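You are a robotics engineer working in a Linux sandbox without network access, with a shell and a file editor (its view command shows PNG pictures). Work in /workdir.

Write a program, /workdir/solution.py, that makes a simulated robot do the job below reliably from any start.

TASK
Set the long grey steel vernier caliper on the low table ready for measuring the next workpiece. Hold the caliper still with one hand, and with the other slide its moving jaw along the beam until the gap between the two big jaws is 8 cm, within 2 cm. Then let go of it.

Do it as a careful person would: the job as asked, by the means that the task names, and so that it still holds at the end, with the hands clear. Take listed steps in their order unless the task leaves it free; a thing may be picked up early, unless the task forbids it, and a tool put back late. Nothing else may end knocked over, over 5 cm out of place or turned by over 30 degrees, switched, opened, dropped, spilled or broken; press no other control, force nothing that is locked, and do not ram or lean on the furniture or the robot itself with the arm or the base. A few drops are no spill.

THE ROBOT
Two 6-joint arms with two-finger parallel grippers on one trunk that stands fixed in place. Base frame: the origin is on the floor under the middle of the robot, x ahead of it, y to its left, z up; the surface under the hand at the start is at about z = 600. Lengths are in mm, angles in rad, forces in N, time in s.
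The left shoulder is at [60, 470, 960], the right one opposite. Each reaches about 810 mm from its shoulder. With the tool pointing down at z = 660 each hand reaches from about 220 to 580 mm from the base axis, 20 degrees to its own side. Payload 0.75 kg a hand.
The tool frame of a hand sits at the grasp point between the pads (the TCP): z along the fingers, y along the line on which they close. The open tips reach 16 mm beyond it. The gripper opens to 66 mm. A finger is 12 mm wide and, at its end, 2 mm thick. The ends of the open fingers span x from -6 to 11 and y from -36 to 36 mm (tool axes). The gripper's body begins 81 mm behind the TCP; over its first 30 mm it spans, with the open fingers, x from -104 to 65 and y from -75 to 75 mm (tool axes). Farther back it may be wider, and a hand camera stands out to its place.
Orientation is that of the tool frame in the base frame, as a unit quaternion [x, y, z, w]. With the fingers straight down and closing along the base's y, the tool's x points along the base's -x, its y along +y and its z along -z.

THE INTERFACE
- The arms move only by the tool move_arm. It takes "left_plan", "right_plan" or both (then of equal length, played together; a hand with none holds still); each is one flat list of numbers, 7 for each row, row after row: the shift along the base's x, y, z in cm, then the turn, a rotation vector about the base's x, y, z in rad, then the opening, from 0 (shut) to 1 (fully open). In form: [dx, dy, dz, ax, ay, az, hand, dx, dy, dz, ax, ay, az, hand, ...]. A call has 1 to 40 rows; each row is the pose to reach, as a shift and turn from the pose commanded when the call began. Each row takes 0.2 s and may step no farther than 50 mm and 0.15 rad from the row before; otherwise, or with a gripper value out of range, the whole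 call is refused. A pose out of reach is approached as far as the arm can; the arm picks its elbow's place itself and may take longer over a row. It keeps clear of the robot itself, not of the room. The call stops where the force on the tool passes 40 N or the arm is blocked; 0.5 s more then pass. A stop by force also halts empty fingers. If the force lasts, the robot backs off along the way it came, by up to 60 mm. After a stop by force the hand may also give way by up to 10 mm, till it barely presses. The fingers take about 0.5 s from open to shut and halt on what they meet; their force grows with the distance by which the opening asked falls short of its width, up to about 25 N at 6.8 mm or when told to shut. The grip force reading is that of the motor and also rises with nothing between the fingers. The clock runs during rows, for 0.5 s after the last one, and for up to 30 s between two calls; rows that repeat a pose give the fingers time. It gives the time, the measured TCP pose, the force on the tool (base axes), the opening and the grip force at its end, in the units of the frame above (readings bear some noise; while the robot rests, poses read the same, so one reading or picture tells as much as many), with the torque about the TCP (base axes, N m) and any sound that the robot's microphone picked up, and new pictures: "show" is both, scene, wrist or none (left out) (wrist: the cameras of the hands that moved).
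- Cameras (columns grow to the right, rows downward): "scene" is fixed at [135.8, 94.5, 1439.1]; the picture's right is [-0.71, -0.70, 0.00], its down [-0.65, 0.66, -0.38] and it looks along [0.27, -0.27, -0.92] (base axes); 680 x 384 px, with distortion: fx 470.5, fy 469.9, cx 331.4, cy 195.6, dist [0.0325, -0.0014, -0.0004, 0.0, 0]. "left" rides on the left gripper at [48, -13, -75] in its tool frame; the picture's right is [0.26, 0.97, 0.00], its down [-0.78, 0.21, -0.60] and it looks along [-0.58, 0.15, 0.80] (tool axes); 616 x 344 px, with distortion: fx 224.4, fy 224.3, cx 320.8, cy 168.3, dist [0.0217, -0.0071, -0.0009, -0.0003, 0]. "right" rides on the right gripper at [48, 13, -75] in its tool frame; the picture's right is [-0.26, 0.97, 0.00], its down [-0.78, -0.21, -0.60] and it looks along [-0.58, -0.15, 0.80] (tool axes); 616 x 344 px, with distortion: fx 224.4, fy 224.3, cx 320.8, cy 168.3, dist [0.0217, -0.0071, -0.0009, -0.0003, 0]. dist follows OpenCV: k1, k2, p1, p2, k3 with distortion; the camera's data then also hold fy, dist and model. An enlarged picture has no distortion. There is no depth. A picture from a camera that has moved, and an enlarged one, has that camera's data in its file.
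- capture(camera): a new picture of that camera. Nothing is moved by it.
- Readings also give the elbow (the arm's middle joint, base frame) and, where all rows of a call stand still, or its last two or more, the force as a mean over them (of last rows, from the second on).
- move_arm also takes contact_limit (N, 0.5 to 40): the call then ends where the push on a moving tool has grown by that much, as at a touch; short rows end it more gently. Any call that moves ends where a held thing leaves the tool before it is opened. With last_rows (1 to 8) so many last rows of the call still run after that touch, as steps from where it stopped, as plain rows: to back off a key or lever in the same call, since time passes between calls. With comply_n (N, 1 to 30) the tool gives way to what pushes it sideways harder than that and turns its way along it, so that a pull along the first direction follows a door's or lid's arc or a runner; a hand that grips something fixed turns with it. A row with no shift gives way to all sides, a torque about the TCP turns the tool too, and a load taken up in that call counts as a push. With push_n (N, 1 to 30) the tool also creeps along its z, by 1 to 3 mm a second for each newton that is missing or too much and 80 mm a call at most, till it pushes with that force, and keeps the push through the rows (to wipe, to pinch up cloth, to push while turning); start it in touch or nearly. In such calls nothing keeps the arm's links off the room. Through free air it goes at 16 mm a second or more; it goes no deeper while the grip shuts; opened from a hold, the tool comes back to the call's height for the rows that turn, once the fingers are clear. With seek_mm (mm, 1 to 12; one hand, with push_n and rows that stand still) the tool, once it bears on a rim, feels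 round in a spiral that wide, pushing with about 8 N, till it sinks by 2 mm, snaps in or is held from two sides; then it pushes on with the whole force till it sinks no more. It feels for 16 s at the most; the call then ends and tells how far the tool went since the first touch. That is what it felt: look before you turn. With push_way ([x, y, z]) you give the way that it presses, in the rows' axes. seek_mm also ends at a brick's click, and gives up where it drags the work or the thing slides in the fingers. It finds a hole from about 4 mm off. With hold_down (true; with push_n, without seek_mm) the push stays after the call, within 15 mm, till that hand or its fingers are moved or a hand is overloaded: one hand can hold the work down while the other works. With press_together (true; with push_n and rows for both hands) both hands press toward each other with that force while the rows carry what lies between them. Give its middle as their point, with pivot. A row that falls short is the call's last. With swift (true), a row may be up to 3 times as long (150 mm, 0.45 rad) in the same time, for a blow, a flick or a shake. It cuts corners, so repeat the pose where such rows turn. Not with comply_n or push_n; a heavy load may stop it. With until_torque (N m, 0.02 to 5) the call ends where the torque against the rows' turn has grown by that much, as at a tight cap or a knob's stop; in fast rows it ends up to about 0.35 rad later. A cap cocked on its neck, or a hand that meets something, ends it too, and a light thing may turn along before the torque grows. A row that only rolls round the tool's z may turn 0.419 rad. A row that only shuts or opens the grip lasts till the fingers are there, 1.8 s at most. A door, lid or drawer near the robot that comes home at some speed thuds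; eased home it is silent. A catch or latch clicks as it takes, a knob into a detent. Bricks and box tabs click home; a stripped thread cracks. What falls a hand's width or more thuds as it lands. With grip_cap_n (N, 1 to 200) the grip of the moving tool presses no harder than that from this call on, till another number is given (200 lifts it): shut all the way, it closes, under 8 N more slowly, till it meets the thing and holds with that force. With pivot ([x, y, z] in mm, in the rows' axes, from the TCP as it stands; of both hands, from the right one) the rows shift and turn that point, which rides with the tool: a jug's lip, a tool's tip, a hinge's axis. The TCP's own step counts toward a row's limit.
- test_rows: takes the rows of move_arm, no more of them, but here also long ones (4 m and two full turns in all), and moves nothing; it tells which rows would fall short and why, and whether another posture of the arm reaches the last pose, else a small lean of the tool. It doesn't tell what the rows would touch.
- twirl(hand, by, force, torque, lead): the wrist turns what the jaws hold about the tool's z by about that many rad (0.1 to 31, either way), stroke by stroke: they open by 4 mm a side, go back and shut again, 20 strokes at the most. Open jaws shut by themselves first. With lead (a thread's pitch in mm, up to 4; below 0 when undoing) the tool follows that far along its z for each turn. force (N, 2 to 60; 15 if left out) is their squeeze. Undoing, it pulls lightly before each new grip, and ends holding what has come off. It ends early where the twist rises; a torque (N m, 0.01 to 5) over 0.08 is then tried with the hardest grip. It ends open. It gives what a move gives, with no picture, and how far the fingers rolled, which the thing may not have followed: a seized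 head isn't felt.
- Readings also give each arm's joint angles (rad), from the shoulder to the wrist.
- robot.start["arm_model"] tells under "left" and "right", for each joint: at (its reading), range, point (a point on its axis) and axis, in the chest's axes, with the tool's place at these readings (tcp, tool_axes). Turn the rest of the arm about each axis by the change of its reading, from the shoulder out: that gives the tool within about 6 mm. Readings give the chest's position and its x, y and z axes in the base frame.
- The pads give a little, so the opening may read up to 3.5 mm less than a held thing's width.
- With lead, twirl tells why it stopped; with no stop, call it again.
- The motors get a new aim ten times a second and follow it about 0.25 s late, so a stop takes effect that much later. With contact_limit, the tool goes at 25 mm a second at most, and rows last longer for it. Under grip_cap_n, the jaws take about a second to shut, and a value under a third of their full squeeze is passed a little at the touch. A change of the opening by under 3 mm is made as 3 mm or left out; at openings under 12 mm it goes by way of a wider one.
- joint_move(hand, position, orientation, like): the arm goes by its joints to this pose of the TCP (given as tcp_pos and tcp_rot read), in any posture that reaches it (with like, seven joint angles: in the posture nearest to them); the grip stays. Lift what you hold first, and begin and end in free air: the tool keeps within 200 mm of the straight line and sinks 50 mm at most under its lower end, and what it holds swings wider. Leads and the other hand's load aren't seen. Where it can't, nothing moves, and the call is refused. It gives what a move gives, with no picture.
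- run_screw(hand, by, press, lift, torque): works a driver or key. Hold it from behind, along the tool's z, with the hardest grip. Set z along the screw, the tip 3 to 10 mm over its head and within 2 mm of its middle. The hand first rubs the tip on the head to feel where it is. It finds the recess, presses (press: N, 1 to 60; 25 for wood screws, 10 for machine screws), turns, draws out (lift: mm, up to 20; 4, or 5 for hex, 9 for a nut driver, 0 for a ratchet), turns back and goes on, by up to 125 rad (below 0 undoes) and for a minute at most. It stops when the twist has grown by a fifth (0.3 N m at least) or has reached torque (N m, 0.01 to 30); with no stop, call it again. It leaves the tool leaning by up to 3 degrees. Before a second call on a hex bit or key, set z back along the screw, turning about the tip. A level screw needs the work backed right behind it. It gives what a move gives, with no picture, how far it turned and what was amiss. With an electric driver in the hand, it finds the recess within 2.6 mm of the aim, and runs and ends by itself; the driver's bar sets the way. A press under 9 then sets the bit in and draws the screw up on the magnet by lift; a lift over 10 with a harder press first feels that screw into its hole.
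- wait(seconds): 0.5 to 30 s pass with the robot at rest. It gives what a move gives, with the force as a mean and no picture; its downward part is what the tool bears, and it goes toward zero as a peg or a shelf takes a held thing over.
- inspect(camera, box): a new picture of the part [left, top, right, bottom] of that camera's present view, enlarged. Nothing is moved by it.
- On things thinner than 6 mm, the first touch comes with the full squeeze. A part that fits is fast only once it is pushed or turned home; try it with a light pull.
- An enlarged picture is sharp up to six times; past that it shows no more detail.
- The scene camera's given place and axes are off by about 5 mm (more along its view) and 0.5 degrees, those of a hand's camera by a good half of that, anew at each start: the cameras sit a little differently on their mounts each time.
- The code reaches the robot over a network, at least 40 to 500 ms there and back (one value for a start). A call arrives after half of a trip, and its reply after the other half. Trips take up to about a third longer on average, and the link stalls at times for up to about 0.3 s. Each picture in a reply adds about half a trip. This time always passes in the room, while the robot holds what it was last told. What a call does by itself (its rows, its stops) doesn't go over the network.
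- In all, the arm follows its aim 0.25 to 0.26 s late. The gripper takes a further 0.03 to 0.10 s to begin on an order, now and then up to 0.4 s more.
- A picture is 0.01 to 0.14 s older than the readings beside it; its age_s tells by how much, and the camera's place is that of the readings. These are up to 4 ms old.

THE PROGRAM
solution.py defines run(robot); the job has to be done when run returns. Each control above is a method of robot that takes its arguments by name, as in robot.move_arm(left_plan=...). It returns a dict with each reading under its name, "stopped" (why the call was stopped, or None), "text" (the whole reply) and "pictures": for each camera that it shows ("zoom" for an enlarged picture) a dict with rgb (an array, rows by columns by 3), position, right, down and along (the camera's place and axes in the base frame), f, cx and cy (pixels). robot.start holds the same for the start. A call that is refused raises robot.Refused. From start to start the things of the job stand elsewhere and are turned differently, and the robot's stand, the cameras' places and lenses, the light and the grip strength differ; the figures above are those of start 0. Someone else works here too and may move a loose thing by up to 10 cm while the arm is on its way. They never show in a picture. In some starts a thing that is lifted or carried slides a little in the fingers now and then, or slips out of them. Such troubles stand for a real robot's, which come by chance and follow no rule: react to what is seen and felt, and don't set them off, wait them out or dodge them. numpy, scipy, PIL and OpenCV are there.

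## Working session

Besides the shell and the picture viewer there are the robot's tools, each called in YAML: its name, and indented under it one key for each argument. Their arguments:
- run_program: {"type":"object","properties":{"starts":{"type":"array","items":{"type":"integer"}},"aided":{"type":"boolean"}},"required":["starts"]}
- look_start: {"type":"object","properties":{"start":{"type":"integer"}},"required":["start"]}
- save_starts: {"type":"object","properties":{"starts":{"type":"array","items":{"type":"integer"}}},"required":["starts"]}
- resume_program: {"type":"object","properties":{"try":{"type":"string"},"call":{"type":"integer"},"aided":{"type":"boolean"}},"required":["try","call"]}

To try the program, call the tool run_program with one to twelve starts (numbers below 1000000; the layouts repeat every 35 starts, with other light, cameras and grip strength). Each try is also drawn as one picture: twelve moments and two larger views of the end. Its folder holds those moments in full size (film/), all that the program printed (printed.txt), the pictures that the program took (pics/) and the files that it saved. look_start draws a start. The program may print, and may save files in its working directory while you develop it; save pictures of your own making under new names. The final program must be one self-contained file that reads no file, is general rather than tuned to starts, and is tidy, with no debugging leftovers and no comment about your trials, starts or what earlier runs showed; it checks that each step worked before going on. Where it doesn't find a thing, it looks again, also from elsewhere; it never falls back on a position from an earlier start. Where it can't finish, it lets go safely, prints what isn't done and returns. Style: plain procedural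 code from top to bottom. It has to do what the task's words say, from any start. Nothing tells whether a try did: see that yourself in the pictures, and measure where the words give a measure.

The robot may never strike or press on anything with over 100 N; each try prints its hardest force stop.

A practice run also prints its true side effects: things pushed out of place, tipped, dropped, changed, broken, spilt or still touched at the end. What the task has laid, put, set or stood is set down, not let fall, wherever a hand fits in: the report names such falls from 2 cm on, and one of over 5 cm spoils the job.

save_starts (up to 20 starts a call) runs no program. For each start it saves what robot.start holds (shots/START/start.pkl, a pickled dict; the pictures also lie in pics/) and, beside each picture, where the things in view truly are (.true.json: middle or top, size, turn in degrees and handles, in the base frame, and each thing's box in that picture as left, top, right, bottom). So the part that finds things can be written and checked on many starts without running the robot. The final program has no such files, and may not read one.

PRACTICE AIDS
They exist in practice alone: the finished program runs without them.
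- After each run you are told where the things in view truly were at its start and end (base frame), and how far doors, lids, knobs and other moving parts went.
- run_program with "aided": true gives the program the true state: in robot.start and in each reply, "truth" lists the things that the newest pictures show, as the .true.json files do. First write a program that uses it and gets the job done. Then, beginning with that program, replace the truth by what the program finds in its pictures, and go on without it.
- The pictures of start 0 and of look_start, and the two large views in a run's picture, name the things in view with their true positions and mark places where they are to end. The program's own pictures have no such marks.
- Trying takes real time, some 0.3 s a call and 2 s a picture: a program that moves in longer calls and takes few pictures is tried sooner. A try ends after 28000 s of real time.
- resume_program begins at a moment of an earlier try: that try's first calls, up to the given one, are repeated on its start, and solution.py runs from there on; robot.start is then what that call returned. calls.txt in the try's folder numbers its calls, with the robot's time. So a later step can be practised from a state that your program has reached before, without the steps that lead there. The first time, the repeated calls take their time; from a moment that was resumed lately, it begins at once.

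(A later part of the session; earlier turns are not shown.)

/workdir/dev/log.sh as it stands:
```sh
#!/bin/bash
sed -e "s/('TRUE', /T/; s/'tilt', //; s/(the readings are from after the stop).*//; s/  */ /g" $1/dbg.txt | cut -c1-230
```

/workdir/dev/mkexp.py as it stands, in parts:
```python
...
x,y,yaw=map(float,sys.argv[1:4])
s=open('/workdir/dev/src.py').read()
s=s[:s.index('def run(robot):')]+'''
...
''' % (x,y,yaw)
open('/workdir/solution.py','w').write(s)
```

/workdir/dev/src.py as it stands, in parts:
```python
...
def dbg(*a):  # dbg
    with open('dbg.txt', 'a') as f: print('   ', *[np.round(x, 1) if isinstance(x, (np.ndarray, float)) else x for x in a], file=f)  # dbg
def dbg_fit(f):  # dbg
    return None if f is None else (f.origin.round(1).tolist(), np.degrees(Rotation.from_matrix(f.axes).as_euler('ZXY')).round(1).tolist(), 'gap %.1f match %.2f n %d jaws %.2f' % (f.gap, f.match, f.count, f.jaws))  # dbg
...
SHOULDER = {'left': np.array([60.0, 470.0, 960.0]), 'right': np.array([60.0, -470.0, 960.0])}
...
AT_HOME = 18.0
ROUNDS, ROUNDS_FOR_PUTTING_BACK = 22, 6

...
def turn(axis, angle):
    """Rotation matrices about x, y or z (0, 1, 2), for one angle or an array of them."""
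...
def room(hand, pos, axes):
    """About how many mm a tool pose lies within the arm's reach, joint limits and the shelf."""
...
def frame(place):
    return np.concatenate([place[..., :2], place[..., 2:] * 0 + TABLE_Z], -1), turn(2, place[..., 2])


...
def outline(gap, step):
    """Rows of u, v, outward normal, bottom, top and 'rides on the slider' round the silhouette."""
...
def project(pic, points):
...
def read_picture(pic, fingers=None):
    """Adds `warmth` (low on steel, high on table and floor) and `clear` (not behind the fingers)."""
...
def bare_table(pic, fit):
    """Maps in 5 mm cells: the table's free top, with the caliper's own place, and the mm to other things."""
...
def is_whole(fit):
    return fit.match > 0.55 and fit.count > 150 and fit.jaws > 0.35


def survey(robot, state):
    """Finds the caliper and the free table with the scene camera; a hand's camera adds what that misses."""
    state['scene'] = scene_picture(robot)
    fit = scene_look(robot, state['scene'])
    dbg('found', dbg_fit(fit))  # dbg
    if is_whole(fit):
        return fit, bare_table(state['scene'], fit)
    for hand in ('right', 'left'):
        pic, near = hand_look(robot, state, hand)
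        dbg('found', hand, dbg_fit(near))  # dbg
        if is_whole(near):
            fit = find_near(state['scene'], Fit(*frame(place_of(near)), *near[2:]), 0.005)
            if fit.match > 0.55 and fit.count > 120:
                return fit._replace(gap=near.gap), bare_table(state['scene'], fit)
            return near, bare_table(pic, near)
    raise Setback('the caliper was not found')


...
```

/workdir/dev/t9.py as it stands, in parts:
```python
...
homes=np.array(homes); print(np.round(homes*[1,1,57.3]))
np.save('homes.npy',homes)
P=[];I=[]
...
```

```bash
cd /workdir; dev/log.sh runs/036_start16 | head -64 | cut -c1-200
```

```text
 34.1 left d [ -5.1 9.8 -13.6] [0.9 0.8 0.4] -> [401.5 376.3 826.9] F [2.5, -1.7, -0.7] w 65.9 T[488.0, -191.0], 73.0, 0, [600.0, 607.0], 2.0) 
 34.1 right d [0.6 0. 2.2] [ 0.1 -0.2 -0.1] -> [ 400.4 -375.7 819.7] F [13.0, 2.0, -6.8] w 65.9 T[488.0, -191.0], 73.0, 0, [600.0, 607.0], 2.0) 
 scene ([491.7, -199.1, 599.6], [73.0, 0.1, 0.0], 'gap 4.4 match 0.95 n 402 jaws 0.98') T[488.0, -191.0], 73.0, 0, [600.0, 607.0], 2.0)
 found ([492.3, -198.7, 597.9], [72.8, 0.2, -0.1], 'gap 2.5 match 0.80 n 340 jaws 1.00')
 goal [ 380.4 -175.4 92.8] dist 171.3
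 GRASP right 19.2 [90. 25. 0.] 0
 45.6 right d [ 129.9 185.4 -152.7] [ -3.2 -24.7 -18.1] -> [ 529.6 -194.8 674.7] F [-11.5, -9.6, 9.3] w 61.9 T[488.0, -191.0], 73.0, 0, [600.0, 607.0], 2.0) 
 near ([488.6, -199.5, 598.8], [78.5, 0.4, 0.7], 'gap 3.5 match 1.00 n 60 jaws 0.59') ([487.1, -198.6, 600.4], [78.4, 0.1, 0.3], 'gap 2.9 match 1.00 n 60 jaws 0.59')
 sight ([488.6, -199.5, 598.8], [78.5, 0.4, 0.7], 'gap 3.5 match 1.00 n 60 jaws 0.59')
 47.8 right d [ -4.1 7.6 -32.3] [-0.1 1.6 5.6] -> [ 526.5 -186.9 642.7] F [-11.6, -9.0, 10.4] w 61.9 T[488.0, -191.0], 73.0, 0, [600.0, 607.0], 2.0) 
 48.8 right d [-1. -0.3 -9.3] [ 0.3 -0.1 0.4] -> [ 525. -184.6 634.2] F [-8.0, -4.8, 9.0] w 61.9 T[488.0, -191.0], 73.0, 0, [600.0, 607.0], 2.0) 
 sight ([488.0, -196.4, 600.6], [78.6, -0.7, 1.5], 'gap 3.2 match 0.96 n 117 jaws 0.98')
 50.2 right d [ 0. 0.6 -3.5] [-1. 0.1 -0.4] -> [ 526.2 -185. 629.3] F [-12.4, -11.6, 9.9] w 61.9 T[488.0, -191.0], 73.0, 0, [600.0, 607.0], 2.0) 
 51.3 right d [-1. 1. -3.5] [-0.4 0.1 -0.2] -> [ 524.8 -183.7 626. ] F [-12.6, -11.5, 9.3] w 61.9 T[488.0, -191.0], 73.0, 0, [600.0, 607.0], 2.0) 
 52.4 right d [ 0.2 -0.1 -3.5] [ 0.1 -0.1 -0.1] -> [ 525.7 -182.9 625.8] F [-13.0, -11.4, 13.3] w 62.3 T[488.0, -191.0], 73.0, 0, [600.0, 607.0], 2.0) 
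 53.5 right d [-0.6 -0.7 -3.5] [ 0.1 -0. -0.1] -> [ 525. -180.7 622. ] F [-5.6, -2.3, 8.0] w 61.9 T[488.0, -191.0], 73.0, 0, [600.0, 607.0], 2.0) 
 54.6 right d [ 0. -0. -2.] [-0. 0. 0.] -> [ 525.5 -180.3 621.5] F [-8.8, -5.4, 11.1] w 61.6 T[488.0, -191.0], 73.0, 0, [600.0, 607.0], 2.0) 
 55.7 right d [-0. -0. -2.] [-0. 0. 0.] -> [ 525.8 -180.1 621.1] F [-9.3, -6.1, 12.0] w 61.6 T[488.0, -191.0], 73.0, 0, [600.0, 607.0], 2.0) 
 56.8 right d [-0. -0. -2.] [-0. 0. 0.] -> [ 526.7 -180.1 620.2] F [-8.6, -6.1, 14.8] w 61.9 T[488.0, -191.0], 73.0, 0, [600.0, 607.0], 2.0) 
 57.9 right d [0. 0. 6.9] [0. 0. 0.] -> [ 526.7 -180. 620.1] F [5.1, 4.9, 1.7] w 61.9 T[488.0, -191.0], 73.0, 0, [600.0, 607.0], 2.0) 
 bare 0
 sight ([488.2, -195.5, 601.2], [78.7, -0.9, 1.6], 'gap 2.9 match 0.91 n 118 jaws 0.77')
 miss [-1. -3. 1.9] [-0.5 -0.7 0.3] friction 10.4
 59.8 right d [0. 0. 0.] [0. 0. 0.] -> [ 526.5 -182. 620.1] F [3.4, 0.7, 2.4] w 45.7 T[488.0, -191.0], 73.0, 0, [600.0, 607.0], 1.9) 
 60.8 right d [ 0. 0. -2.] [0. 0. 0.] -> [ 526.3 -182. 620. ] F [-1.2, -0.6, 6.1] w 45.4 T[488.0, -191.0], 73.0, 0, [600.0, 607.0], 1.9) 
 61.9 right d [ 0. 0. -2.] [ 0. -0. -0.] -> [ 526.4 -181.9 620. ] F [-5.4, -4.0, 9.8] w 45.7 T[488.0, -191.0], 73.0, 0, [600.0, 607.0], 1.9) 
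 63.0 right d [ 0. -0. -2.] [ 0. -0. -0.] -> [ 526.5 -181.7 619.9] F [-11.0, -7.7, 15.0] w 46.1 T[488.0, -191.0], 73.0, 0, [600.0, 607.0], 1.9) 
 64.1 right d [0. 0. 7.] [0. 0. 0.] -> [ 526.4 -181.8 619.9] F [5.5, 5.0, 0.4] w 45.7 T[488.0, -191.0], 73.0, 0, [600.0, 607.0], 1.9) 
 65.6 right d [0 0 0] [0. 0. 0.] -> [ 526.1 -182.8 619.7] F [10.6, 10.2, -0.1] w 35.3 T[487.0, -194.0], 73.0, 0, [600.0, 607.0], -0.0) 
 66.7 right d [0. 0. 3.] [0. 0. 0.] -> [ 525.1 -183.6 619.6] F [14.7, 12.4, -6.2] w 35.3 T[487.0, -195.0], 73.0, 0, [600.0, 607.0], -0.0) 
 67.8 right d [0. 0. 3.] [0. 0. 0.] -> [ 522.9 -185. 619.9] F [12.9, 11.2, -7.5] w 35.3 T[482.0, -194.0], 72.0, 0, [600.0, 607.0], -0.0) 
 68.9 right d [0. 0. 3.] [0. 0. 0.] -> [ 521.8 -185.4 619.6] F [11.7, 10.5, -8.8] w 35.3 T[481.0, -195.0], 72.0, 0, [600.0, 607.0], -0.0) 
 69.9 right d [0. 0. 3.] [0. 0. 0.] -> [ 520. -186.6 619.6] F [12.0, 9.5, -11.0] w 35.3 T[479.0, -196.0], 72.0, 0, [600.0, 607.0], -0.0) 
 71.0 right d [0. 0. 3.] [0. 0. 0.] -> [ 519.1 -187.2 619.4] F [12.4, 9.2, -12.9] w 35.3 T[478.0, -197.0], 72.0, 0, [600.0, 607.0], -0.0) 
 72.1 right d [0. 0. 3.] [0. 0. 0.] -> [ 517.8 -188.5 619.6] F [11.6, 9.1, -15.2] w 35.3 T[477.0, -198.0], 72.0, 0, [600.0, 607.0], -0.0) 
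 73.4 right d [-1.4 8.2 6.1] [ 0.3 -1.4 2.4] -> [ 514.6 -185.6 621.2] F [14.4, 10.7, -16.0] w 35.3 T[474.0, -198.0], 74.0, 1, [600.0, 609.0], -0.0) 
 74.5 right d [0. 0. 3.] [0. 0. 0.] -> [ 513.8 -185.2 622.4] F [14.1, 11.6, -18.6] w 35.3 T[473.0, -197.0], 74.0, 1, [601.0, 611.0], -0.0) 
 75.8 right d [-7.1 7.4 3.3] [ 1.1 -0.8 1.5] -> [ 506.3 -178.9 625.5] F [13.3, 10.4, -17.9] w 35.3 T[467.0, -192.0], 76.0, 1, [604.0, 616.0], -0.0) 
 77.1 right d [-9.2 3.8 0.2] [ 0.4 -0.4 1.5] -> [ 498.1 -175.1 625.8] F [13.2, 10.9, -17.5] w 35.3 T[459.0, -189.0], 77.0, 2, [604.0, 621.0], -0.0) 
 78.4 right d [-10.7 2.8 -0.1] [-0.3 0.2 1.7] -> [ 487.1 -172. 627.4] F [12.5, 10.7, -17.9] w 35.3 T[449.0, -187.0], 79.0, 2, [605.0, 620.0], -0.0) 
 79.7 right d [-9.4 2.7 -1.7] [0.1 0.3 1.8] -> [ 479. -169.5 626.7] F [12.2, 9.8, -18.5] w 35.3 T[442.0, -186.0], 81.0, 2, [605.0, 620.0], -0.0) 
 80.9 right d [-11. 3.2 -1. ] [-0.1 -0.4 1.7] -> [ 467.6 -167.2 626. ] F [10.4, 9.3, -17.9] w 35.3 T[431.0, -186.0], 83.0, 2, [604.0, 620.0], -0.0) 
 82.2 right d [-9.4 4.1 -0.3] [-0.2 0.1 1.5] -> [ 459. -162.9 626. ] F [10.3, 9.0, -18.1] w 35.3 T[422.0, -181.0], 84.0, 2, [604.0, 620.0], -0.0) 
 83.5 right d [-10.5 3.1 -0.3] [-0.2 0.1 1.6] -> [ 449.1 -159.6 626.2] F [10.7, 10.1, -17.6] w 35.3 T[414.0, -179.0], 86.0, 2, [604.0, 618.0], -0.0) 
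 84.8 right d [-10.4 3.2 -0.5] [ 0.3 -0.1 1.7] -> [ 439. -155.8 626.2] F [9.0, 9.6, -17.0] w 35.3 T[403.0, -177.0], 87.0, 2, [604.0, 621.0], -0.0) 
 86.1 right d [-10.1 2.9 -0.5] [-0.3 0.1 1.7] -> [ 429.8 -153.2 626.4] F [9.2, 9.1, -17.0] w 35.3 T[395.0, -176.0], 89.0, 2, [604.0, 619.0], -0.0) 
 87.4 right d [-10.7 3.9 -0.7] [0.2 0. 1.5] -> [ 419.5 -149.1 627.2] F [9.0, 10.0, -17.1] w 35.3 T[385.0, -172.0], 91.0, 2, [605.0, 620.0], -0.0) 
 88.7 right d [-10.3 3.5 -1.5] [-0. 0. 1.5] -> [ 409.3 -146.5 626.4] F [8.1, 9.5, -17.0] w 35.3 T[375.0, -171.0], 92.0, 2, [604.0, 620.0], -0.0) 
 89.8 right d [-0. 0. -2.] [-0. 0. 0.] -> [ 409.3 -146.1 626.7] F [5.6, 6.0, -14.6] w 35.3 T[375.0, -170.0], 92.0, 2, [604.0, 621.0], -0.0) 
 90.8 right d [-0. 0. -2.] [-0. 0. 0.] -> [ 409.7 -145.7 627.2] F [0.9, 0.8, -7.1] w 35.3 T[376.0, -170.0], 92.0, 3, [604.0, 622.0], -0.0) 
 91.9 right d [-0. 0. -2.] [-0. 0. 0.] -> [ 410.2 -144.7 627.6] F [-2.1, -2.0, -2.7] w 35.3 T[376.0, -169.0], 92.0, 3, [605.0, 624.0], -0.0) 
 93.0 right d [-0. -0. -2.] [-0. 0. 0.] -> [ 410.5 -143.9 628. ] F [-1.9, -1.9, 0.6] w 35.3 T[377.0, -168.0], 92.0, 3, [605.0, 625.0], -0.0) 
 94.1 right d [-1. -1.3 -3.5] [-0.6 0.5 0.2] -> [ 411.2 -141.2 628.8] F [-6.5, -5.7, 4.2] w 35.3 T[377.0, -165.0], 92.0, 3, [606.0, 626.0], -0.0) 
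 95.2 right d [-1.6 -3.5 -3.5] [-0.6 0.3 -0. ] -> [ 410.9 -141.3 628.7] F [-2.4, -1.5, 2.5] w 35.3 T[379.0, -166.0], 93.0, 3, [606.0, 625.0], -0.0) 
 96.3 right d [-1.4 -3.4 -3.5] [-0.5 0.2 -0.2] -> [ 411.3 -142. 628. ] F [-1.4, -1.4, 4.4] w 35.3 T[376.0, -166.0], 92.0, 3, [605.0, 624.0], -0.0) 
 97.4 right d [-1.7 -2.9 -3.5] [-0.4 0.3 -0.1] -> [ 409.7 -144.6 625.1] F [-1.8, -2.4, 3.0] w 35.3 T[375.0, -169.0], 92.0, 2, [603.0, 619.0], -0.0) 
 98.5 right d [-0. -0. -2.] [-0. -0. 0.] -> [ 408.7 -146.3 622.1] F [-3.5, -2.1, 6.1] w 35.3 T[374.0, -170.0], 92.0, 2, [600.0, 615.0], -0.0) 
 99.6 right d [ 0. 0. -2.] [-0. -0. -0.] -> [ 408.8 -146.7 621.1] F [-3.8, -4.8, 8.8] w 35.3 T[374.0, -171.0], 92.0, 2, [599.0, 613.0], -0.0) 
 100.7 right d [0. 0. 4.3] [0. 0. 0.] -> [ 408.4 -147. 620.8] F [2.2, 2.1, -0.8] w 35.3 T[374.0, -171.0], 92.0, 1, [600.0, 613.0], -0.0) 
 101.8 right d [0. 0. 0.1] [0. 0. 0.] -> [ 408.3 -147.2 620.7] F [1.6, 0.9, -1.2] w 35.3 T[374.0, -171.0], 92.0, 1, [600.0, 612.0], -0.0) 
 102.8 right d [0. 0. 2.] [0. 0. 0.] -> [ 408.2 -147.6 620.7] F [3.5, 5.0, -5.5] w 61.2 T[374.0, -171.0], 92.0, 0, [600.0, 607.0], 0.5) 
 104.3 right d [ 0.2 0.6 25.3] [-0. -0. 0.1] -> [ 403.8 -151.2 636.2] F [6.9, 6.9, -15.5] w 61.2 T[369.0, -171.0], 89.0, 0, [600.0, 607.0], 0.5) 
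 106.1 right d [ 4.6 4.2 34.8] [ 0.7 -0.9 0.2] -> [ 410. -145.8 670.5] F [7.7, 9.5, -13.3] w 61.2 T[369.0, -171.0], 89.0, 0, [600.0, 607.0], 0.5) 
 114.6 left d [-0.1 -1. -5. ] [ 0.1 0.6 -0.1] -> [401.2 377.2 825.8] F [-3.4, 0.9, 4.9] w 65.9 T[369.0, -171.0], 89.0, 0, [600.0, 607.0], 0.5) 
```

View /workdir/runs/036_start16/film.png

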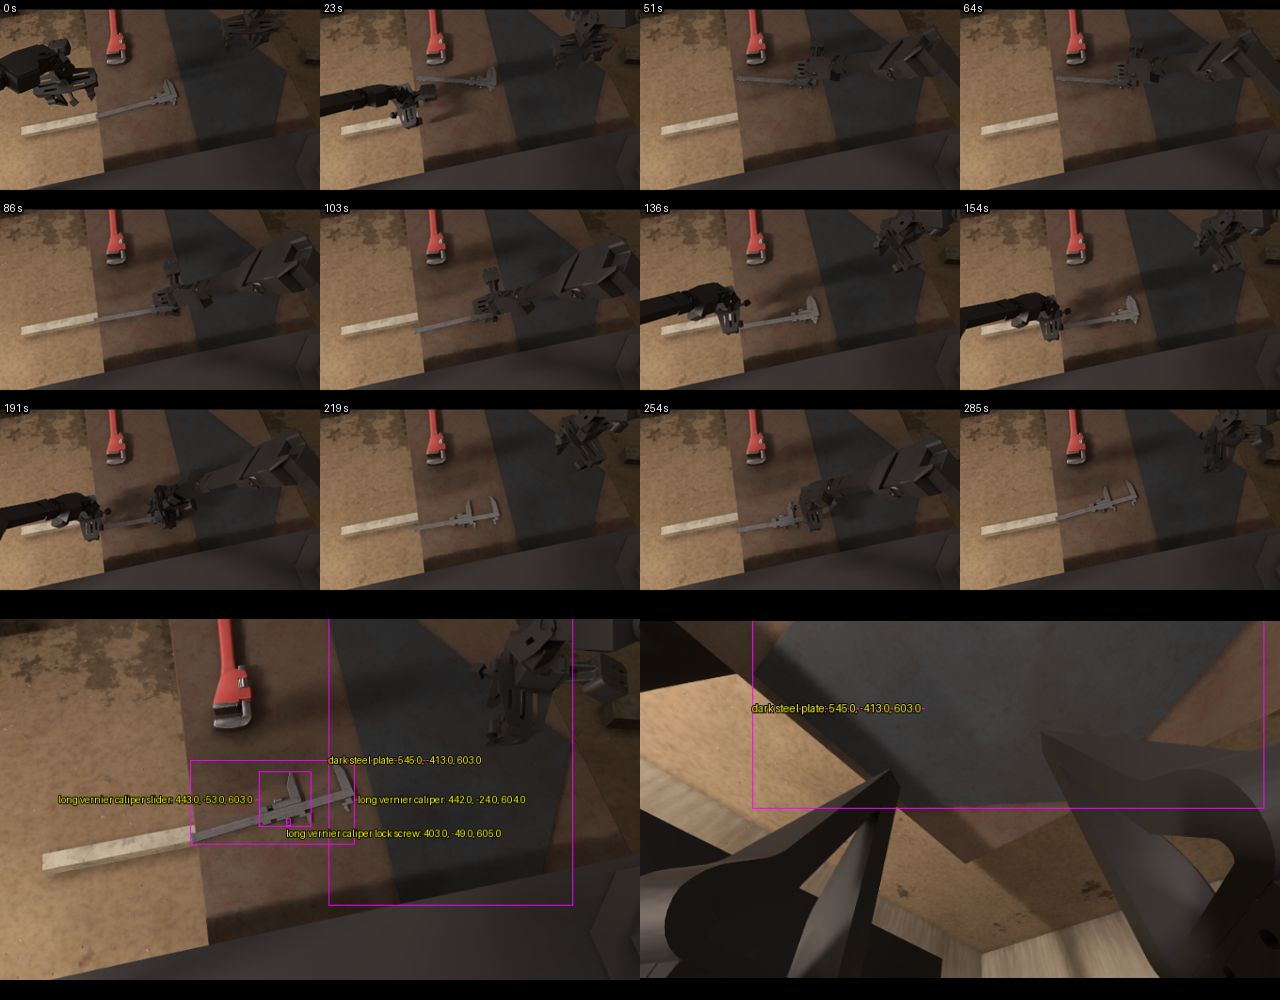

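```bash
cd /workdir; python3 - <<'E'
s=open('dev/src.py').read()
s=s.replace("    if is_whole(fit):\n        return fit, bare_table(state['scene'], fit)","    if False:\n        return fit, bare_table(state['scene'], fit)")
s=s.replace("if fit.match > 0.55 and fit.count > 120:","dbg('scene-near', dbg_fit(fit))\n            if False:")
s=s.replace("ROUNDS, ROUNDS_FOR_PUTTING_BACK = 22, 6","ROUNDS, ROUNDS_FOR_PUTTING_BACK = 7, 2")
open('solution.py','w').write(s)
E
```

```text
(no output)
```

run_program:
  starts: [37,40,46,35]
  aided: true

```text
start 37: the program ran to its end; ended at 322 s after 189 calls; force stops 0; side effects: none; picture: runs/037_start37/film.png
truly, at the start (base frame, mm): long vernier caliper middle [303.0, -120.0, 604.0], turned 176.0 degrees; long vernier caliper slider middle [407.0, -130.0, 603.0], slid to 2.0 (shut 0.0, open 200.0); dark steel plate middle [545.0, -413.0, 603.0], turned 90.0 degrees; long vernier caliper lock screw middle [396.0, -169.0, 605.0], turned to 0.0 degrees (shut 0.0, open 90.0)
truly, at the end (base frame, mm): long vernier caliper middle [303.0, -119.0, 604.0], turned 176.0 degrees; long vernier caliper slider middle [330.0, -123.0, 603.0], slid to 79.3 (shut 0.0, open 200.0); dark steel plate middle [545.0, -413.0, 603.0], turned 90.0 degrees; long vernier caliper lock screw middle [319.0, -162.0, 605.0], turned to 0.0 degrees (shut 0.0, open 90.0)
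truly, parts that move: long vernier caliper slider slides from 0 (shut) to 200 (open) mm: 2 at the start, 1.7 to 79.3 on the way, 79.3 at the end; long vernier caliper lock screw turns from 0 (shut) to 90 (open) degrees: 0 at the start, 0 to 0 on the way, 0 at the end
Drawing the caliper to where both hands reach it.
Holding the beam and sliding the jaw from a gap of 3 mm.
Putting the caliper back in its place.
The gap is 82 mm and the hands are clear.

start 40: the program ran to its end; ended at 445 s after 195 calls; force stops 0; side effects: none; picture: runs/037_start40/film.png
truly, at the start (base frame, mm): long vernier caliper middle [392.0, 26.0, 604.0], turned 88.0 degrees; long vernier caliper slider middle [387.0, -79.0, 603.0], slid to 2.0 (shut 0.0, open 200.0); long vernier caliper lock screw middle [348.0, -70.0, 605.0], turned to 0.0 degrees (shut 0.0, open 90.0); dark steel plate middle [595.0, -413.0, 603.0], turned 90.0 degrees
truly, at the end (base frame, mm): long vernier caliper middle [387.0, 24.0, 604.0], turned 88.0 degrees; long vernier caliper slider middle [384.0, -5.0, 603.0], slid to 78.4 (shut 0.0, open 200.0); dark steel plate middle [595.0, -413.0, 603.0], turned 90.0 degrees; long vernier caliper lock screw middle [345.0, 5.0, 605.0], turned to 0.0 degrees (shut 0.0, open 90.0)
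truly, parts that move: long vernier caliper slider slides from 0 (shut) to 200 (open) mm: 2 at the start, 1.2 to 78.4 on the way, 78.4 at the end; long vernier caliper lock screw turns from 0 (shut) to 90 (open) degrees: 0 at the start, 0 to 0 on the way, 0 at the end
Drawing the caliper to where both hands reach it.
Setback: a move was stopped: stopped in row 4 (left hand): the held thing left the tool; the commanded pose is now the measured one.
Holding the beam and sliding the jaw from a gap of 2 mm.
Putting the caliper back in its place.
Setback: the caliper was not found.
Setback: the caliper was not found.
Setback: the caliper was not found.
Setback: the caliper was not found.
The gap is 76 mm and the hands are clear.

start 46: the program ran to its end; ended at 564 s after 232 calls; force stops 0; side effects: none; picture: runs/037_start46/film.png
truly, at the start (base frame, mm): long vernier caliper middle [291.0, 38.0, 604.0], turned 169.0 degrees; long vernier caliper slider middle [393.0, 16.0, 603.0], slid to 2.0 (shut 0.0, open 200.0); dark steel plate middle [545.0, -313.0, 603.0], turned 90.0 degrees; long vernier caliper lock screw middle [378.0, -21.0, 605.0], turned to 0.0 degrees (shut 0.0, open 90.0); pipe wrench middle [780.0, 105.0, 615.0], turned 176.0 degrees
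truly, at the end (base frame, mm): long vernier caliper middle [284.0, 39.0, 604.0], turned 169.0 degrees; long vernier caliper slider middle [310.0, 32.0, 603.0], slid to 79.5 (shut 0.0, open 200.0); dark steel plate middle [545.0, -313.0, 603.0], turned 90.0 degrees; long vernier caliper lock screw middle [295.0, -5.0, 605.0], turned to 0.0 degrees (shut 0.0, open 90.0)
truly, parts that move: long vernier caliper slider slides from 0 (shut) to 200 (open) mm: 2 at the start, 1.8 to 79.5 on the way, 79.5 at the end; long vernier caliper lock screw turns from 0 (shut) to 90 (open) degrees: 0 at the start, 0 to 0 on the way, 0 at the end
Setback: the caliper was not found.
Drawing the caliper to where both hands reach it.
Holding the beam and sliding the jaw from a gap of 2 mm.
Putting the caliper back in its place.
Setback: the caliper was not found.
Setback: the caliper was not found.
Setback: the caliper was not found.
Setback: the caliper was not found.
Not done: the gap could not be checked.
Not done: the caliper is not back in its place.

start 35: the program crashed; ended at 340 s after 72 calls; force stops 0; side effects: none; picture: runs/037_start35/film.png
truly, at the start (base frame, mm): long vernier caliper middle [408.0, -29.0, 604.0], turned 20.0 degrees; long vernier caliper slider middle [308.0, -63.0, 603.0], slid to 2.0 (shut 0.0, open 200.0); dark steel plate middle [545.0, -413.0, 603.0], turned 90.0 degrees; pipe wrench middle [780.0, 5.0, 615.0], turned 176.0 degrees
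truly, at the end (base frame, mm): long vernier caliper middle [408.0, -29.0, 604.0], turned 20.0 degrees; long vernier caliper slider middle [308.0, -63.0, 603.0], slid to 2.0 (shut 0.0, open 200.0); dark steel plate middle [545.0, -413.0, 603.0], turned 90.0 degrees; long vernier caliper lock screw middle [303.0, -23.0, 605.0], turned to 0.0 degrees (shut 0.0, open 90.0)
truly, parts that move: long vernier caliper slider slides from 0 (shut) to 200 (open) mm: 2 at the start, 2 to 2 on the way, 2 at the end; long vernier caliper lock screw turns from 0 (shut) to 90 (open) degrees: 0 at the start, 0 to 0 on the way, 0 at the end
Setback: the caliper was not found.
Setback: the caliper was not found.
Setback: the caliper was not found.
Setback: the caliper was not found.
Setback: the caliper was not found.
Setback: the caliper was not found.
Setback: the caliper was not found.
Setback: the caliper was not found.
Not done: the gap could not be checked.
Traceback (most recent call last):
  File "solution.py", line 818, in run
    dbg('from home', float(distance(place, home)))  # dbg
                           ~~~~~~~~^^^^^^^^^^^^^
  File "solution.py", line 374, in distance
    middles = [p[..., :2] + MIDDLE_U * turn(2, p[..., 2])[..., :2, 0] for p in (place, other)]
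               ~^^^^^^^^^
TypeError: 'NoneType' object is not subscriptable
```

```bash
cd /workdir; for r in 37 40 46 35; do echo == $r; dev/log.sh runs/037_start$r | grep -E "^ (scene|found)" | cut -c1-200 | head -30; done; ls runs/037_start35/pics | head -12
```

```text
== 37
 scene ([461.5, -151.1, 600.8], [175.5, -0.0, 0.0], 'gap 3.0 match 0.91 n 382 jaws 0.98') T[455.0, -150.0], 176.0, 0, [600.0, 607.0], 2.0)
 found ([461.7, -150.6, 601.4], [175.5, -0.0, 0.0], 'gap 2.1 match 0.90 n 386 jaws 1.00')
 found right ([435.6, -154.2, 598.7], [171.8, -1.0, -1.4], 'gap 2.4 match 0.76 n 220 jaws 0.80')
 scene-near ([461.5, -151.2, 600.7], [175.5, -0.0, 0.0], 'gap 3.1 match 0.91 n 385 jaws 0.98')
 scene ([469.9, -206.5, 600.2], [124.4, -0.1, 0.1], 'gap 3.7 match 0.96 n 402 jaws 1.00') T[462.0, -207.0], 124.0, 0, [600.0, 607.0], 1.9)
 found ([470.1, -206.1, 598.4], [124.4, -0.1, 0.2], 'gap 2.7 match 0.98 n 420 jaws 1.00')
 found right ([439.4, -208.3, 599.0], [120.2, 3.9, -2.6], 'gap 2.6 match 0.90 n 352 jaws 0.95')
 scene-near ([469.8, -206.6, 600.1], [124.4, -0.1, 0.1], 'gap 3.8 match 0.95 n 405 jaws 1.00')
 scene ([474.2, -202.0, 600.7], [125.2, -0.1, 0.1], 'gap 79.7 match 0.97 n 504 jaws 0.98') T[468.0, -203.0], 125.0, 0, [600.0, 607.0], 79.3)
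 found ([474.4, -201.1, 600.6], [125.3, -0.1, 0.1], 'gap 79.2 match 0.98 n 511 jaws 1.00')
 found right ([444.1, -204.4, 596.8], [121.2, 3.1, -4.0], 'gap 78.6 match 0.90 n 444 jaws 0.93')
 scene-near ([474.2, -202.0, 600.7], [125.2, -0.1, 0.1], 'gap 79.4 match 0.97 n 505 jaws 0.98')
 scene ([461.2, -149.2, 601.4], [175.7, -0.0, 0.1], 'gap 79.2 match 0.90 n 466 jaws 0.99') T[455.0, -149.0], 176.0, 0, [600.0, 607.0], 79.3)
 found ([461.5, -148.6, 601.2], [175.8, -0.1, 0.1], 'gap 78.9 match 0.92 n 480 jaws 1.00')
 found right ([436.8, -152.9, 594.1], [171.3, -1.6, -5.5], 'gap 82.2 match 0.88 n 353 jaws 0.97')
 scene-near ([461.2, -149.3, 601.0], [175.7, -0.0, 0.1], 'gap 79.3 match 0.89 n 463 jaws 0.99')
== 40
 scene ([368.9, -130.8, 600.1], [88.1, -0.0, 0.0], 'gap 5.0 match 0.94 n 399 jaws 1.00') T[367.0, -127.0], 88.0, 0, [600.0, 607.0], 2.0)
 found ([368.3, -130.1, 599.5], [87.8, 0.0, -0.0], 'gap 3.3 match 0.84 n 424 jaws 0.66')
 found right ([371.7, -122.9, 600.2], [88.7, 3.1, 1.0], 'gap 3.2 match 0.94 n 366 jaws 0.95')
 scene-near ([368.9, -130.7, 600.2], [88.1, -0.0, 0.0], 'gap 4.9 match 0.93 n 398 jaws 1.00')
 scene ([375.1, -160.6, 599.6], [93.8, 0.0, -0.0], 'gap 4.7 match 0.94 n 399 jaws 0.98') T[373.0, -157.0], 94.0, 0, [600.0, 607.0], 1.9)
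 found ([374.4, -160.3, 599.1], [93.6, 0.0, -0.0], 'gap 3.1 match 0.83 n 415 jaws 0.59')
 found right ([377.8, -151.3, 602.7], [94.3, 2.7, 2.0], 'gap 2.1 match 0.96 n 389 jaws 1.00')
 scene-near ([375.0, -160.6, 599.8], [93.8, 0.0, -0.0], 'gap 4.6 match 0.93 n 394 jaws 0.98')
 scene ([360.8, -158.6, 600.5], [92.4, -0.0, -0.0], 'gap 81.2 match 0.91 n 471 jaws 0.80') T[361.0, -156.0], 93.0, 0, [600.0, 607.0], 77.9)
 found ([360.6, -158.1, 600.4], [92.4, 0.0, -0.1], 'gap 79.2 match 0.96 n 504 jaws 1.00')
 found right ([364.5, -148.9, 605.3], [93.0, 1.7, 2.7], 'gap 75.1 match 0.97 n 473 jaws 0.80')
 scene-near ([360.5, -156.7, 601.2], [92.4, -0.1, 0.0], 'gap 78.9 match 0.93 n 485 jaws 0.86')
 scene ([362.1, -132.4, 600.3], [87.3, -0.0, -0.0], 'gap 81.8 match 0.92 n 476 jaws 0.93') T[362.0, -129.0], 88.0, 0, [600.0, 607.0], 78.4)
 found ([362.1, -131.7, 600.5], [87.3, -0.0, -0.1], 'gap 79.7 match 0.96 n 505 jaws 1.00')
 found right ([365.1, -124.8, 601.9], [88.0, 3.1, 1.4], 'gap 76.5 match 0.97 n 372 jaws 0.06')
 found left ([366.0, -166.7, 600.6], [91.6, -1.9, -0.4], 'gap 91.1 match 0.84 n 303 jaws 0.00')
 scene ([362.1, -132.4, 600.2], [87.3, -0.0, -0.0], 'gap 81.8 match 0.92 n 476 jaws 0.91') T[362.0, -129.0], 88.0, 0, [600.0, 607.0], 78.4)
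 found ([362.2, -131.7, 600.3], [87.4, -0.0, -0.1], 'gap 79.7 match 0.96 n 504 jaws 0.99')
 found right ([365.5, -123.6, 603.6], [88.0, 1.5, 1.8], 'gap 75.6 match 0.97 n 409 jaws 0.06')
 found left ([365.8, -167.2, 600.4], [91.5, -1.9, -0.6], 'gap 91.2 match 0.84 n 321 jaws 0.00')
 scene ([362.1, -132.4, 600.3], [87.3, -0.0, -0.0], 'gap 81.8 match 0.91 n 472 jaws 0.91') T[362.0, -129.0], 88.0, 0, [600.0, 607.0], 78.4)
 found ([362.1, -131.7, 600.3], [87.4, -0.0, -0.1], 'gap 79.7 match 0.96 n 505 jaws 1.00')
 found right ([365.4, -123.8, 603.0], [88.0, 2.1, 1.7], 'gap 76.0 match 0.97 n 411 jaws 0.04')
 found left ([365.1, -166.7, 600.8], [91.5, -1.4, -0.3], 'gap 91.0 match 0.84 n 326 jaws 0.00')
 scene ([362.1, -132.5, 600.2], [87.3, -0.0, -0.0], 'gap 81.9 match 0.91 n 475 jaws 0.89') T[362.0, -129.0], 88.0, 0, [600.0, 607.0], 78.4)
 found ([362.1, -131.6, 600.3], [87.3, -0.0, -0.1], 'gap 79.7 match 0.96 n 505 jaws 1.00')
 found right ([365.9, -123.6, 603.0], [88.1, 1.0, 1.7], 'gap 76.0 match 0.96 n 433 jaws 0.30')
 found left ([365.3, -166.8, 600.7], [91.5, -1.5, -0.4], 'gap 91.1 match 0.83 n 335 jaws 0.00')
 scene ([362.2, -132.4, 600.2], [87.3, -0.0, -0.0], 'gap 81.8 match 0.91 n 475 jaws 0.95') T[362.0, -129.0], 88.0, 0, [600.0, 607.0], 78.4)
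 found ([362.1, -131.7, 600.3], [87.3, -0.0, -0.1], 'gap 79.7 match 0.96 n 505 jaws 1.00')
== 46
 scene ([437.3, -1.4, 600.7], [168.6, -0.0, 0.0], 'gap 4.2 match 0.76 n 324 jaws 0.93') T[438.0, -10.0], 169.0, 0, [600.0, 607.0], 2.0)
 found ([437.5, -0.7, 601.8], [168.8, -0.0, 0.0], 'gap 3.0 match 0.81 n 348 jaws 1.00')
 found right ([415.3, -109.7, 600.0], [-0.3, 0.0, -0.0], 'gap 8.0 match 0.22 n 112 jaws 0.00')
 found left ([440.9, 8.5, 600.3], [-178.7, -0.1, 0.0], 'gap 74.4 match 0.19 n 48 jaws 0.00')
 scene ([437.3, -1.6, 600.7], [168.5, -0.0, 0.0], 'gap 4.2 match 0.76 n 322 jaws 0.93') T[438.0, -10.0], 169.0, 0, [600.0, 607.0], 2.0)
 found ([437.5, -0.8, 601.8], [168.8, -0.0, 0.0], 'gap 3.1 match 0.82 n 349 jaws 1.00')
 found right ([415.8, -110.2, 600.0], [-0.3, 0.0, -0.0], 'gap 32.0 match 0.22 n 112 jaws 0.00')
 found left ([439.3, -10.2, 603.5], [174.1, 0.8, 0.9], 'gap 1.4 match 0.95 n 157 jaws 0.52')
 scene-near ([437.3, -1.3, 601.0], [168.6, 0.0, 0.0], 'gap 3.9 match 0.76 n 322 jaws 0.95')
 scene ([374.8, 211.7, 601.0], [-110.6, -0.0, -0.0], 'gap 4.3 match 0.87 n 370 jaws 0.82') T[376.0, 200.0], -111.0, 0, [600.0, 607.0], 1.9)
 found ([374.4, 210.8, 601.3], [-110.5, -0.0, 0.0], 'gap 1.5 match 0.96 n 408 jaws 0.98')
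 found right ([373.8, 211.9, 606.5], [-109.4, 0.7, 0.9], 'gap 0.4 match 0.85 n 295 jaws 0.00')
 found left ([361.1, 194.3, 598.6], [-106.0, -2.0, -1.6], 'gap 2.4 match 0.93 n 335 jaws 0.95')
 scene-near ([374.9, 211.6, 601.2], [-110.6, -0.0, -0.0], 'gap 4.1 match 0.88 n 375 jaws 0.86')
 scene ([379.4, 208.7, 600.8], [-110.6, -0.1, -0.0], 'gap 80.1 match 0.83 n 431 jaws 0.77') T[381.0, 197.0], -111.0, 0, [600.0, 607.0], 79.4)
 found ([378.8, 207.7, 600.7], [-110.5, -0.1, 0.1], 'gap 79.4 match 0.98 n 509 jaws 0.99')
 found right ([379.5, 208.7, 607.5], [-109.5, 1.1, 1.2], 'gap 78.8 match 0.85 n 363 jaws 0.00')
 found left ([364.9, 191.9, 595.5], [-106.1, -1.9, -4.7], 'gap 80.3 match 0.95 n 439 jaws 1.00')
 scene-near ([379.4, 208.4, 601.4], [-110.6, -0.1, 0.0], 'gap 79.8 match 0.84 n 439 jaws 0.76')
 scene ([430.4, 0.4, 601.3], [168.9, 0.0, -0.0], 'gap 80.9 match 0.78 n 406 jaws 0.97') T[431.0, -9.0], 169.0, 0, [600.0, 607.0], 79.5)
 found ([430.1, -0.5, 603.2], [168.7, -0.0, 0.0], 'gap 79.7 match 0.82 n 431 jaws 1.00')
 found right ([412.6, -109.7, 599.9], [-0.3, 0.0, -0.1], 'gap 4.0 match 0.26 n 112 jaws 0.00')
 found left ([664.3, 104.6, 596.4], [157.6, 5.2, -2.1], 'gap 1.1 match 0.13 n 47 jaws 0.00')
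 scene ([430.0, -1.5, 601.5], [168.4, -0.0, -0.0], 'gap 81.1 match 0.76 n 395 jaws 0.97') T[431.0, -9.0], 169.0, 0, [600.0, 607.0], 79.5)
 found ([430.2, -0.6, 603.4], [168.7, -0.1, 0.0], 'gap 79.7 match 0.82 n 428 jaws 1.00')
 found right ([415.1, -110.3, 600.0], [-0.3, 0.0, -0.0], 'gap 2.0 match 0.27 n 112 jaws 0.00')
 found left ([666.0, 103.1, 595.4], [158.1, 5.9, -2.7], 'gap 0.0 match 0.13 n 49 jaws 0.00')
 scene ([430.2, -1.4, 601.7], [168.4, -0.0, -0.0], 'gap 81.1 match 0.77 n 400 jaws 0.96') T[431.0, -9.0], 169.0, 0, [600.0, 607.0], 79.5)
 found ([430.2, -0.6, 603.5], [168.7, -0.1, 0.0], 'gap 79.7 match 0.82 n 429 jaws 1.00')
 found right ([417.5, -110.1, 599.9], [-0.3, -0.0, -0.1], 'gap 134.0 match 0.22 n 112 jaws 0.00')
== 35
 scene ([260.1, -57.2, 600.9], [19.4, -0.0, -0.1], 'gap 3.8 match 0.90 n 378 jaws 0.95') T[257.0, -64.0], 20.0, 0, [600.0, 607.0], 2.0)
 found ([260.3, -58.6, 601.5], [19.8, 0.0, -0.1], 'gap 2.3 match 0.98 n 420 jaws 1.00')
 found right ([509.9, -232.2, 596.7], [-1.5, 0.0, -1.6], 'gap 49.9 match 0.23 n 111 jaws 0.00')
 found left ([450.7, 7.3, 600.4], [91.3, -0.5, 0.4], 'gap 74.0 match 0.18 n 62 jaws 0.00')
 scene ([260.1, -57.3, 601.0], [19.4, -0.0, -0.0], 'gap 3.7 match 0.90 n 377 jaws 0.98') T[257.0, -64.0], 20.0, 0, [600.0, 607.0], 2.0)
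 found ([260.3, -58.5, 601.4], [19.8, 0.0, -0.1], 'gap 2.3 match 0.98 n 418 jaws 1.00')
 found right ([524.9, -229.7, 602.3], [-2.7, -0.1, 1.1], 'gap 30.1 match 0.23 n 109 jaws 0.00')
 found left ([451.8, 7.1, 600.7], [91.8, -0.5, 0.6], 'gap 82.0 match 0.18 n 62 jaws 0.00')
 scene ([260.0, -57.0, 600.9], [19.3, -0.0, -0.1], 'gap 3.9 match 0.90 n 379 jaws 0.95') T[257.0, -64.0], 20.0, 0, [600.0, 607.0], 2.0)
 found ([260.4, -58.6, 601.3], [19.8, 0.0, -0.1], 'gap 2.3 match 0.98 n 421 jaws 1.00')
 found right ([500.3, -230.7, 600.0], [-2.1, 0.1, -0.0], 'gap 28.0 match 0.24 n 108 jaws 0.00')
 found left ([451.5, 7.4, 601.0], [91.8, -1.0, 0.7], 'gap 84.0 match 0.17 n 61 jaws 0.00')
 scene ([260.0, -57.5, 600.9], [19.5, -0.0, -0.0], 'gap 3.9 match 0.91 n 383 jaws 0.98') T[257.0, -64.0], 20.0, 0, [600.0, 607.0], 2.0)
 found ([260.2, -58.5, 601.6], [19.8, 0.0, -0.1], 'gap 2.2 match 0.98 n 422 jaws 1.00')
 found right ([509.7, -232.5, 596.3], [-1.3, 0.1, -1.8], 'gap 41.9 match 0.25 n 116 jaws 0.00')
 found left ([452.4, 8.9, 601.4], [91.7, -1.2, 1.0], 'gap 81.9 match 0.19 n 66 jaws 0.00')
 scene ([260.1, -57.2, 601.0], [19.4, -0.0, -0.0], 'gap 3.9 match 0.90 n 380 jaws 0.95') T[257.0, -64.0], 20.0, 0, [600.0, 607.0], 2.0)
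 found ([260.3, -58.6, 601.4], [19.8, 0.0, -0.1], 'gap 2.3 match 0.98 n 422 jaws 1.00')
 found right ([526.8, -230.3, 602.5], [-2.6, -0.1, 1.2], 'gap 38.1 match 0.23 n 112 jaws 0.00')
 found left ([498.9, 9.9, 599.3], [109.5, 0.7, -0.4], 'gap 98.6 match 0.21 n 83 jaws 0.00')
 scene ([260.2, -57.1, 600.9], [19.3, -0.0, -0.1], 'gap 3.8 match 0.89 n 372 jaws 0.95') T[257.0, -64.0], 20.0, 0, [600.0, 607.0], 2.0)
 found ([260.3, -58.6, 601.5], [19.8, 0.0, -0.1], 'gap 2.3 match 0.98 n 422 jaws 1.00')
 found right ([510.4, -232.1, 596.8], [-1.4, -0.1, -1.5], 'gap 10.0 match 0.26 n 112 jaws 0.00')
 found left ([451.6, 7.3, 600.9], [91.6, -0.8, 0.7], 'gap 80.2 match 0.17 n 61 jaws 0.00')
 scene ([260.1, -57.1, 600.9], [19.4, -0.0, -0.1], 'gap 3.8 match 0.90 n 380 jaws 0.95') T[257.0, -64.0], 20.0, 0, [600.0, 607.0], 2.0)
 found ([260.4, -58.6, 601.3], [19.8, 0.0, -0.1], 'gap 2.3 match 0.98 n 422 jaws 1.00')
 found right ([510.1, -231.6, 596.7], [-1.6, 0.1, -1.6], 'gap 29.9 match 0.24 n 112 jaws 0.00')
 found left ([450.1, 6.8, 600.7], [91.7, -0.6, 0.6], 'gap 82.0 match 0.18 n 63 jaws 0.00')
 scene ([260.0, -57.2, 600.9], [19.4, -0.0, -0.1], 'gap 3.9 match 0.91 n 382 jaws 0.95') T[257.0, -64.0], 20.0, 0, [600.0, 607.0], 2.0)
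 found ([260.3, -58.6, 601.4], [19.8, 0.0, -0.1], 'gap 2.2 match 0.98 n 422 jaws 1.00')
000_left.json
000_left.png
000_right.json
000_right.png
000_scene.json
000_scene.png
003_scene.json
003_scene.png
004_zoom.json
004_zoom.png
007_right.json
007_right.png
```

```bash
cd /workdir; python3 - <<'E'
import cv2,glob,numpy as np
rows=[]
for r in (35,46):
    fs=sorted(f for f in glob.glob(f'runs/037_start{r}/pics/*.png') if ('left' in f or 'right' in f) and '000_' not in f)[:2]
    rows.append(np.hstack([cv2.imread(f) for f in fs]))
cv2.imwrite('dev/a.png',np.vstack(rows))
E
```

```text
(no output)
```

View /workdir/dev/a.png

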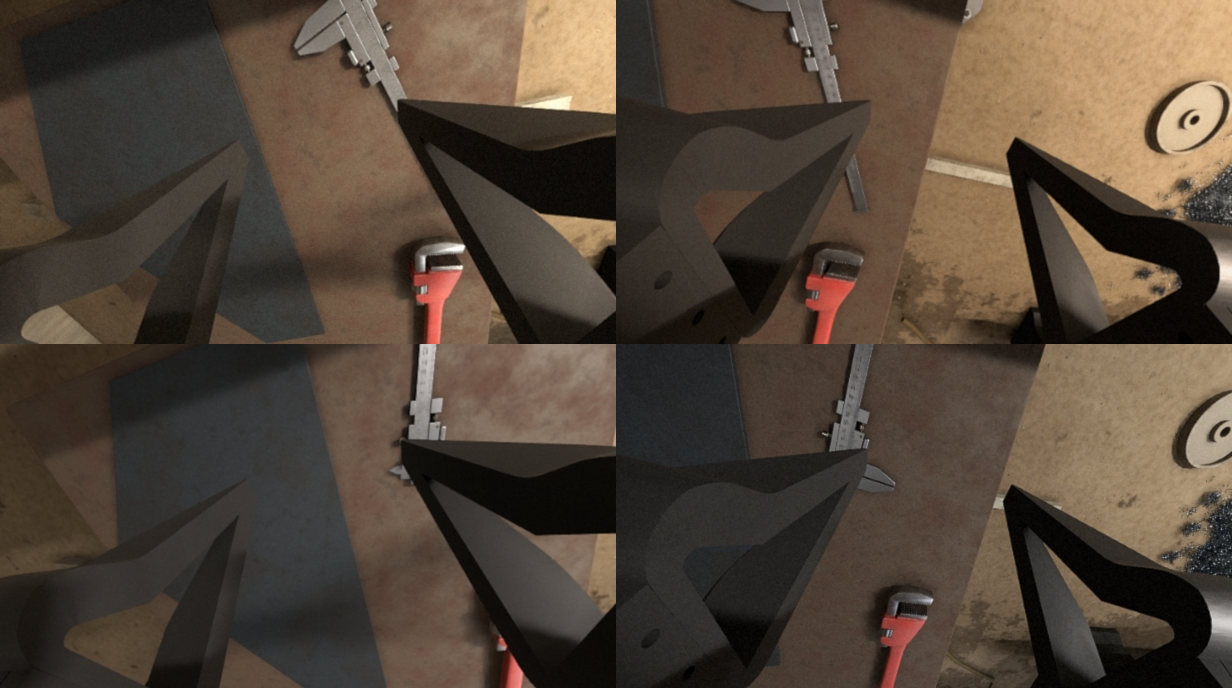

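```bash
cd /workdir/dev; cat > t12.py <<'E'
from src import *
rng=np.random.default_rng(0)
homes=np.load('homes.npy')
P=list(homes)
for h in homes:
    for k in range(8):
        d=rng.uniform(45,100); al=np.radians(rng.uniform(-120,100)); t=np.radians(rng.uniform(-28,28))
        c=h[:2]+70*np.array([np.cos(h[2]),np.sin(h[2])])+d*np.array([np.cos(al),np.sin(al)])
        P.append(np.r_[c-70*np.array([np.cos(h[2]+t),np.sin(h[2]+t)]),h[2]+t])
for k in range(10):
    P.append(np.array([rng.uniform(330,420),rng.uniform(-200,-140),np.radians(rng.uniform(90,115))])); P.append(np.array([rng.uniform(330,440),rng.uniform(140,200),np.radians(rng.uniform(235,265))]))
P=np.array(P); o,a=frame(P)
pts=outline(40,4.0); W=o[:,None]+pts[:,:2]@a[:,:,:2].swapaxes(1,2)
def cam(hand,pos,ax):
    s=-1 if hand=='left' else 1
    n=lambda v: ax@np.array(v)/np.linalg.norm(v)
    return dict(position=pos+ax@[48,13*s,-75],right=n([-.26*s,.97,0]),down=n([-.78,-.21*s,-.6]),along=n([-.58,-.15*s,.8]),f=224.4,cx=320.8,cy=168.3,rgb=np.zeros((344,616,3),np.uint8))
res=[]
for width in (0,66):
  for hand,x,y,z,pitch,yaw in product(SHOULDER,(300,350,400,450),(0,80,160),(850,920),(-15,0,15),(0,)):
    s=1 if hand=='left' else -1
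    pos=np.array([x,y*s,z*1.]); ax=turn(2,np.radians(yaw))@turn(1,np.pi+np.radians(pitch))
    if room(hand,pos,ax)<20: continue
    pic=read_picture(cam(hand,pos,ax),(pos,ax,width))
    px=project(pic,W); vis=map_coordinates(pic['clear'],[px[...,1],px[...,0]],order=0)>0
    j=np.minimum(*[vis[:,(pts[:,1]<-22)&(pts[:,6]==r)].mean(1) for r in (0,1)])
    ok=(j>0.7)&(vis.mean(1)>0.6)
    res.append(((width,hand,x,y,z,pitch,yaw),ok))
for width in (0,66):
    R=[r for r in res if r[0][0]==width]; left=np.ones(len(P),bool)
    for k in range(6):
        b=max(R,key=lambda r:(r[1]&left).sum()); left&=~b[1]; print(b[0],b[1].mean().round(2),left.mean().round(3))
    print()
    for x,y,z,p in sorted({r[0][2:6] for r in R}):
        m=[r[1] for r in R if r[0][2:6]==(x,y,z,p)]
        if len(m)==2 and (m[0]|m[1]).mean()>0.85: print(width,x,y,z,p,(m[0]|m[1]).mean().round(2))
E
python3 t12.py
```

```text
(0, 'right', 300, 0, 920, -15, 0) 0.63 0.37
(0, 'right', 300, 80, 920, 0, 0) 0.26 0.19
(0, 'left', 300, 160, 920, -15, 0) 0.42 0.065
(0, 'left', 350, 80, 920, 15, 0) 0.3 0.015
(0, 'left', 300, 80, 920, 0, 0) 0.48 0.005
(0, 'left', 350, 160, 920, -15, 0) 0.12 0.0

(66, 'right', 300, 0, 920, 0, 0) 0.86 0.145
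(66, 'right', 300, 80, 920, -15, 0) 0.62 0.05
(66, 'left', 300, 0, 850, 15, 0) 0.52 0.0
(66, 'left', 300, 0, 850, -15, 0) 0.6 0.0
(66, 'left', 300, 0, 850, -15, 0) 0.6 0.0
(66, 'left', 300, 0, 850, -15, 0) 0.6 0.0

66 300 0 920 0 0.92
66 300 0 920 15 0.86
66 350 0 920 0 0.91
```

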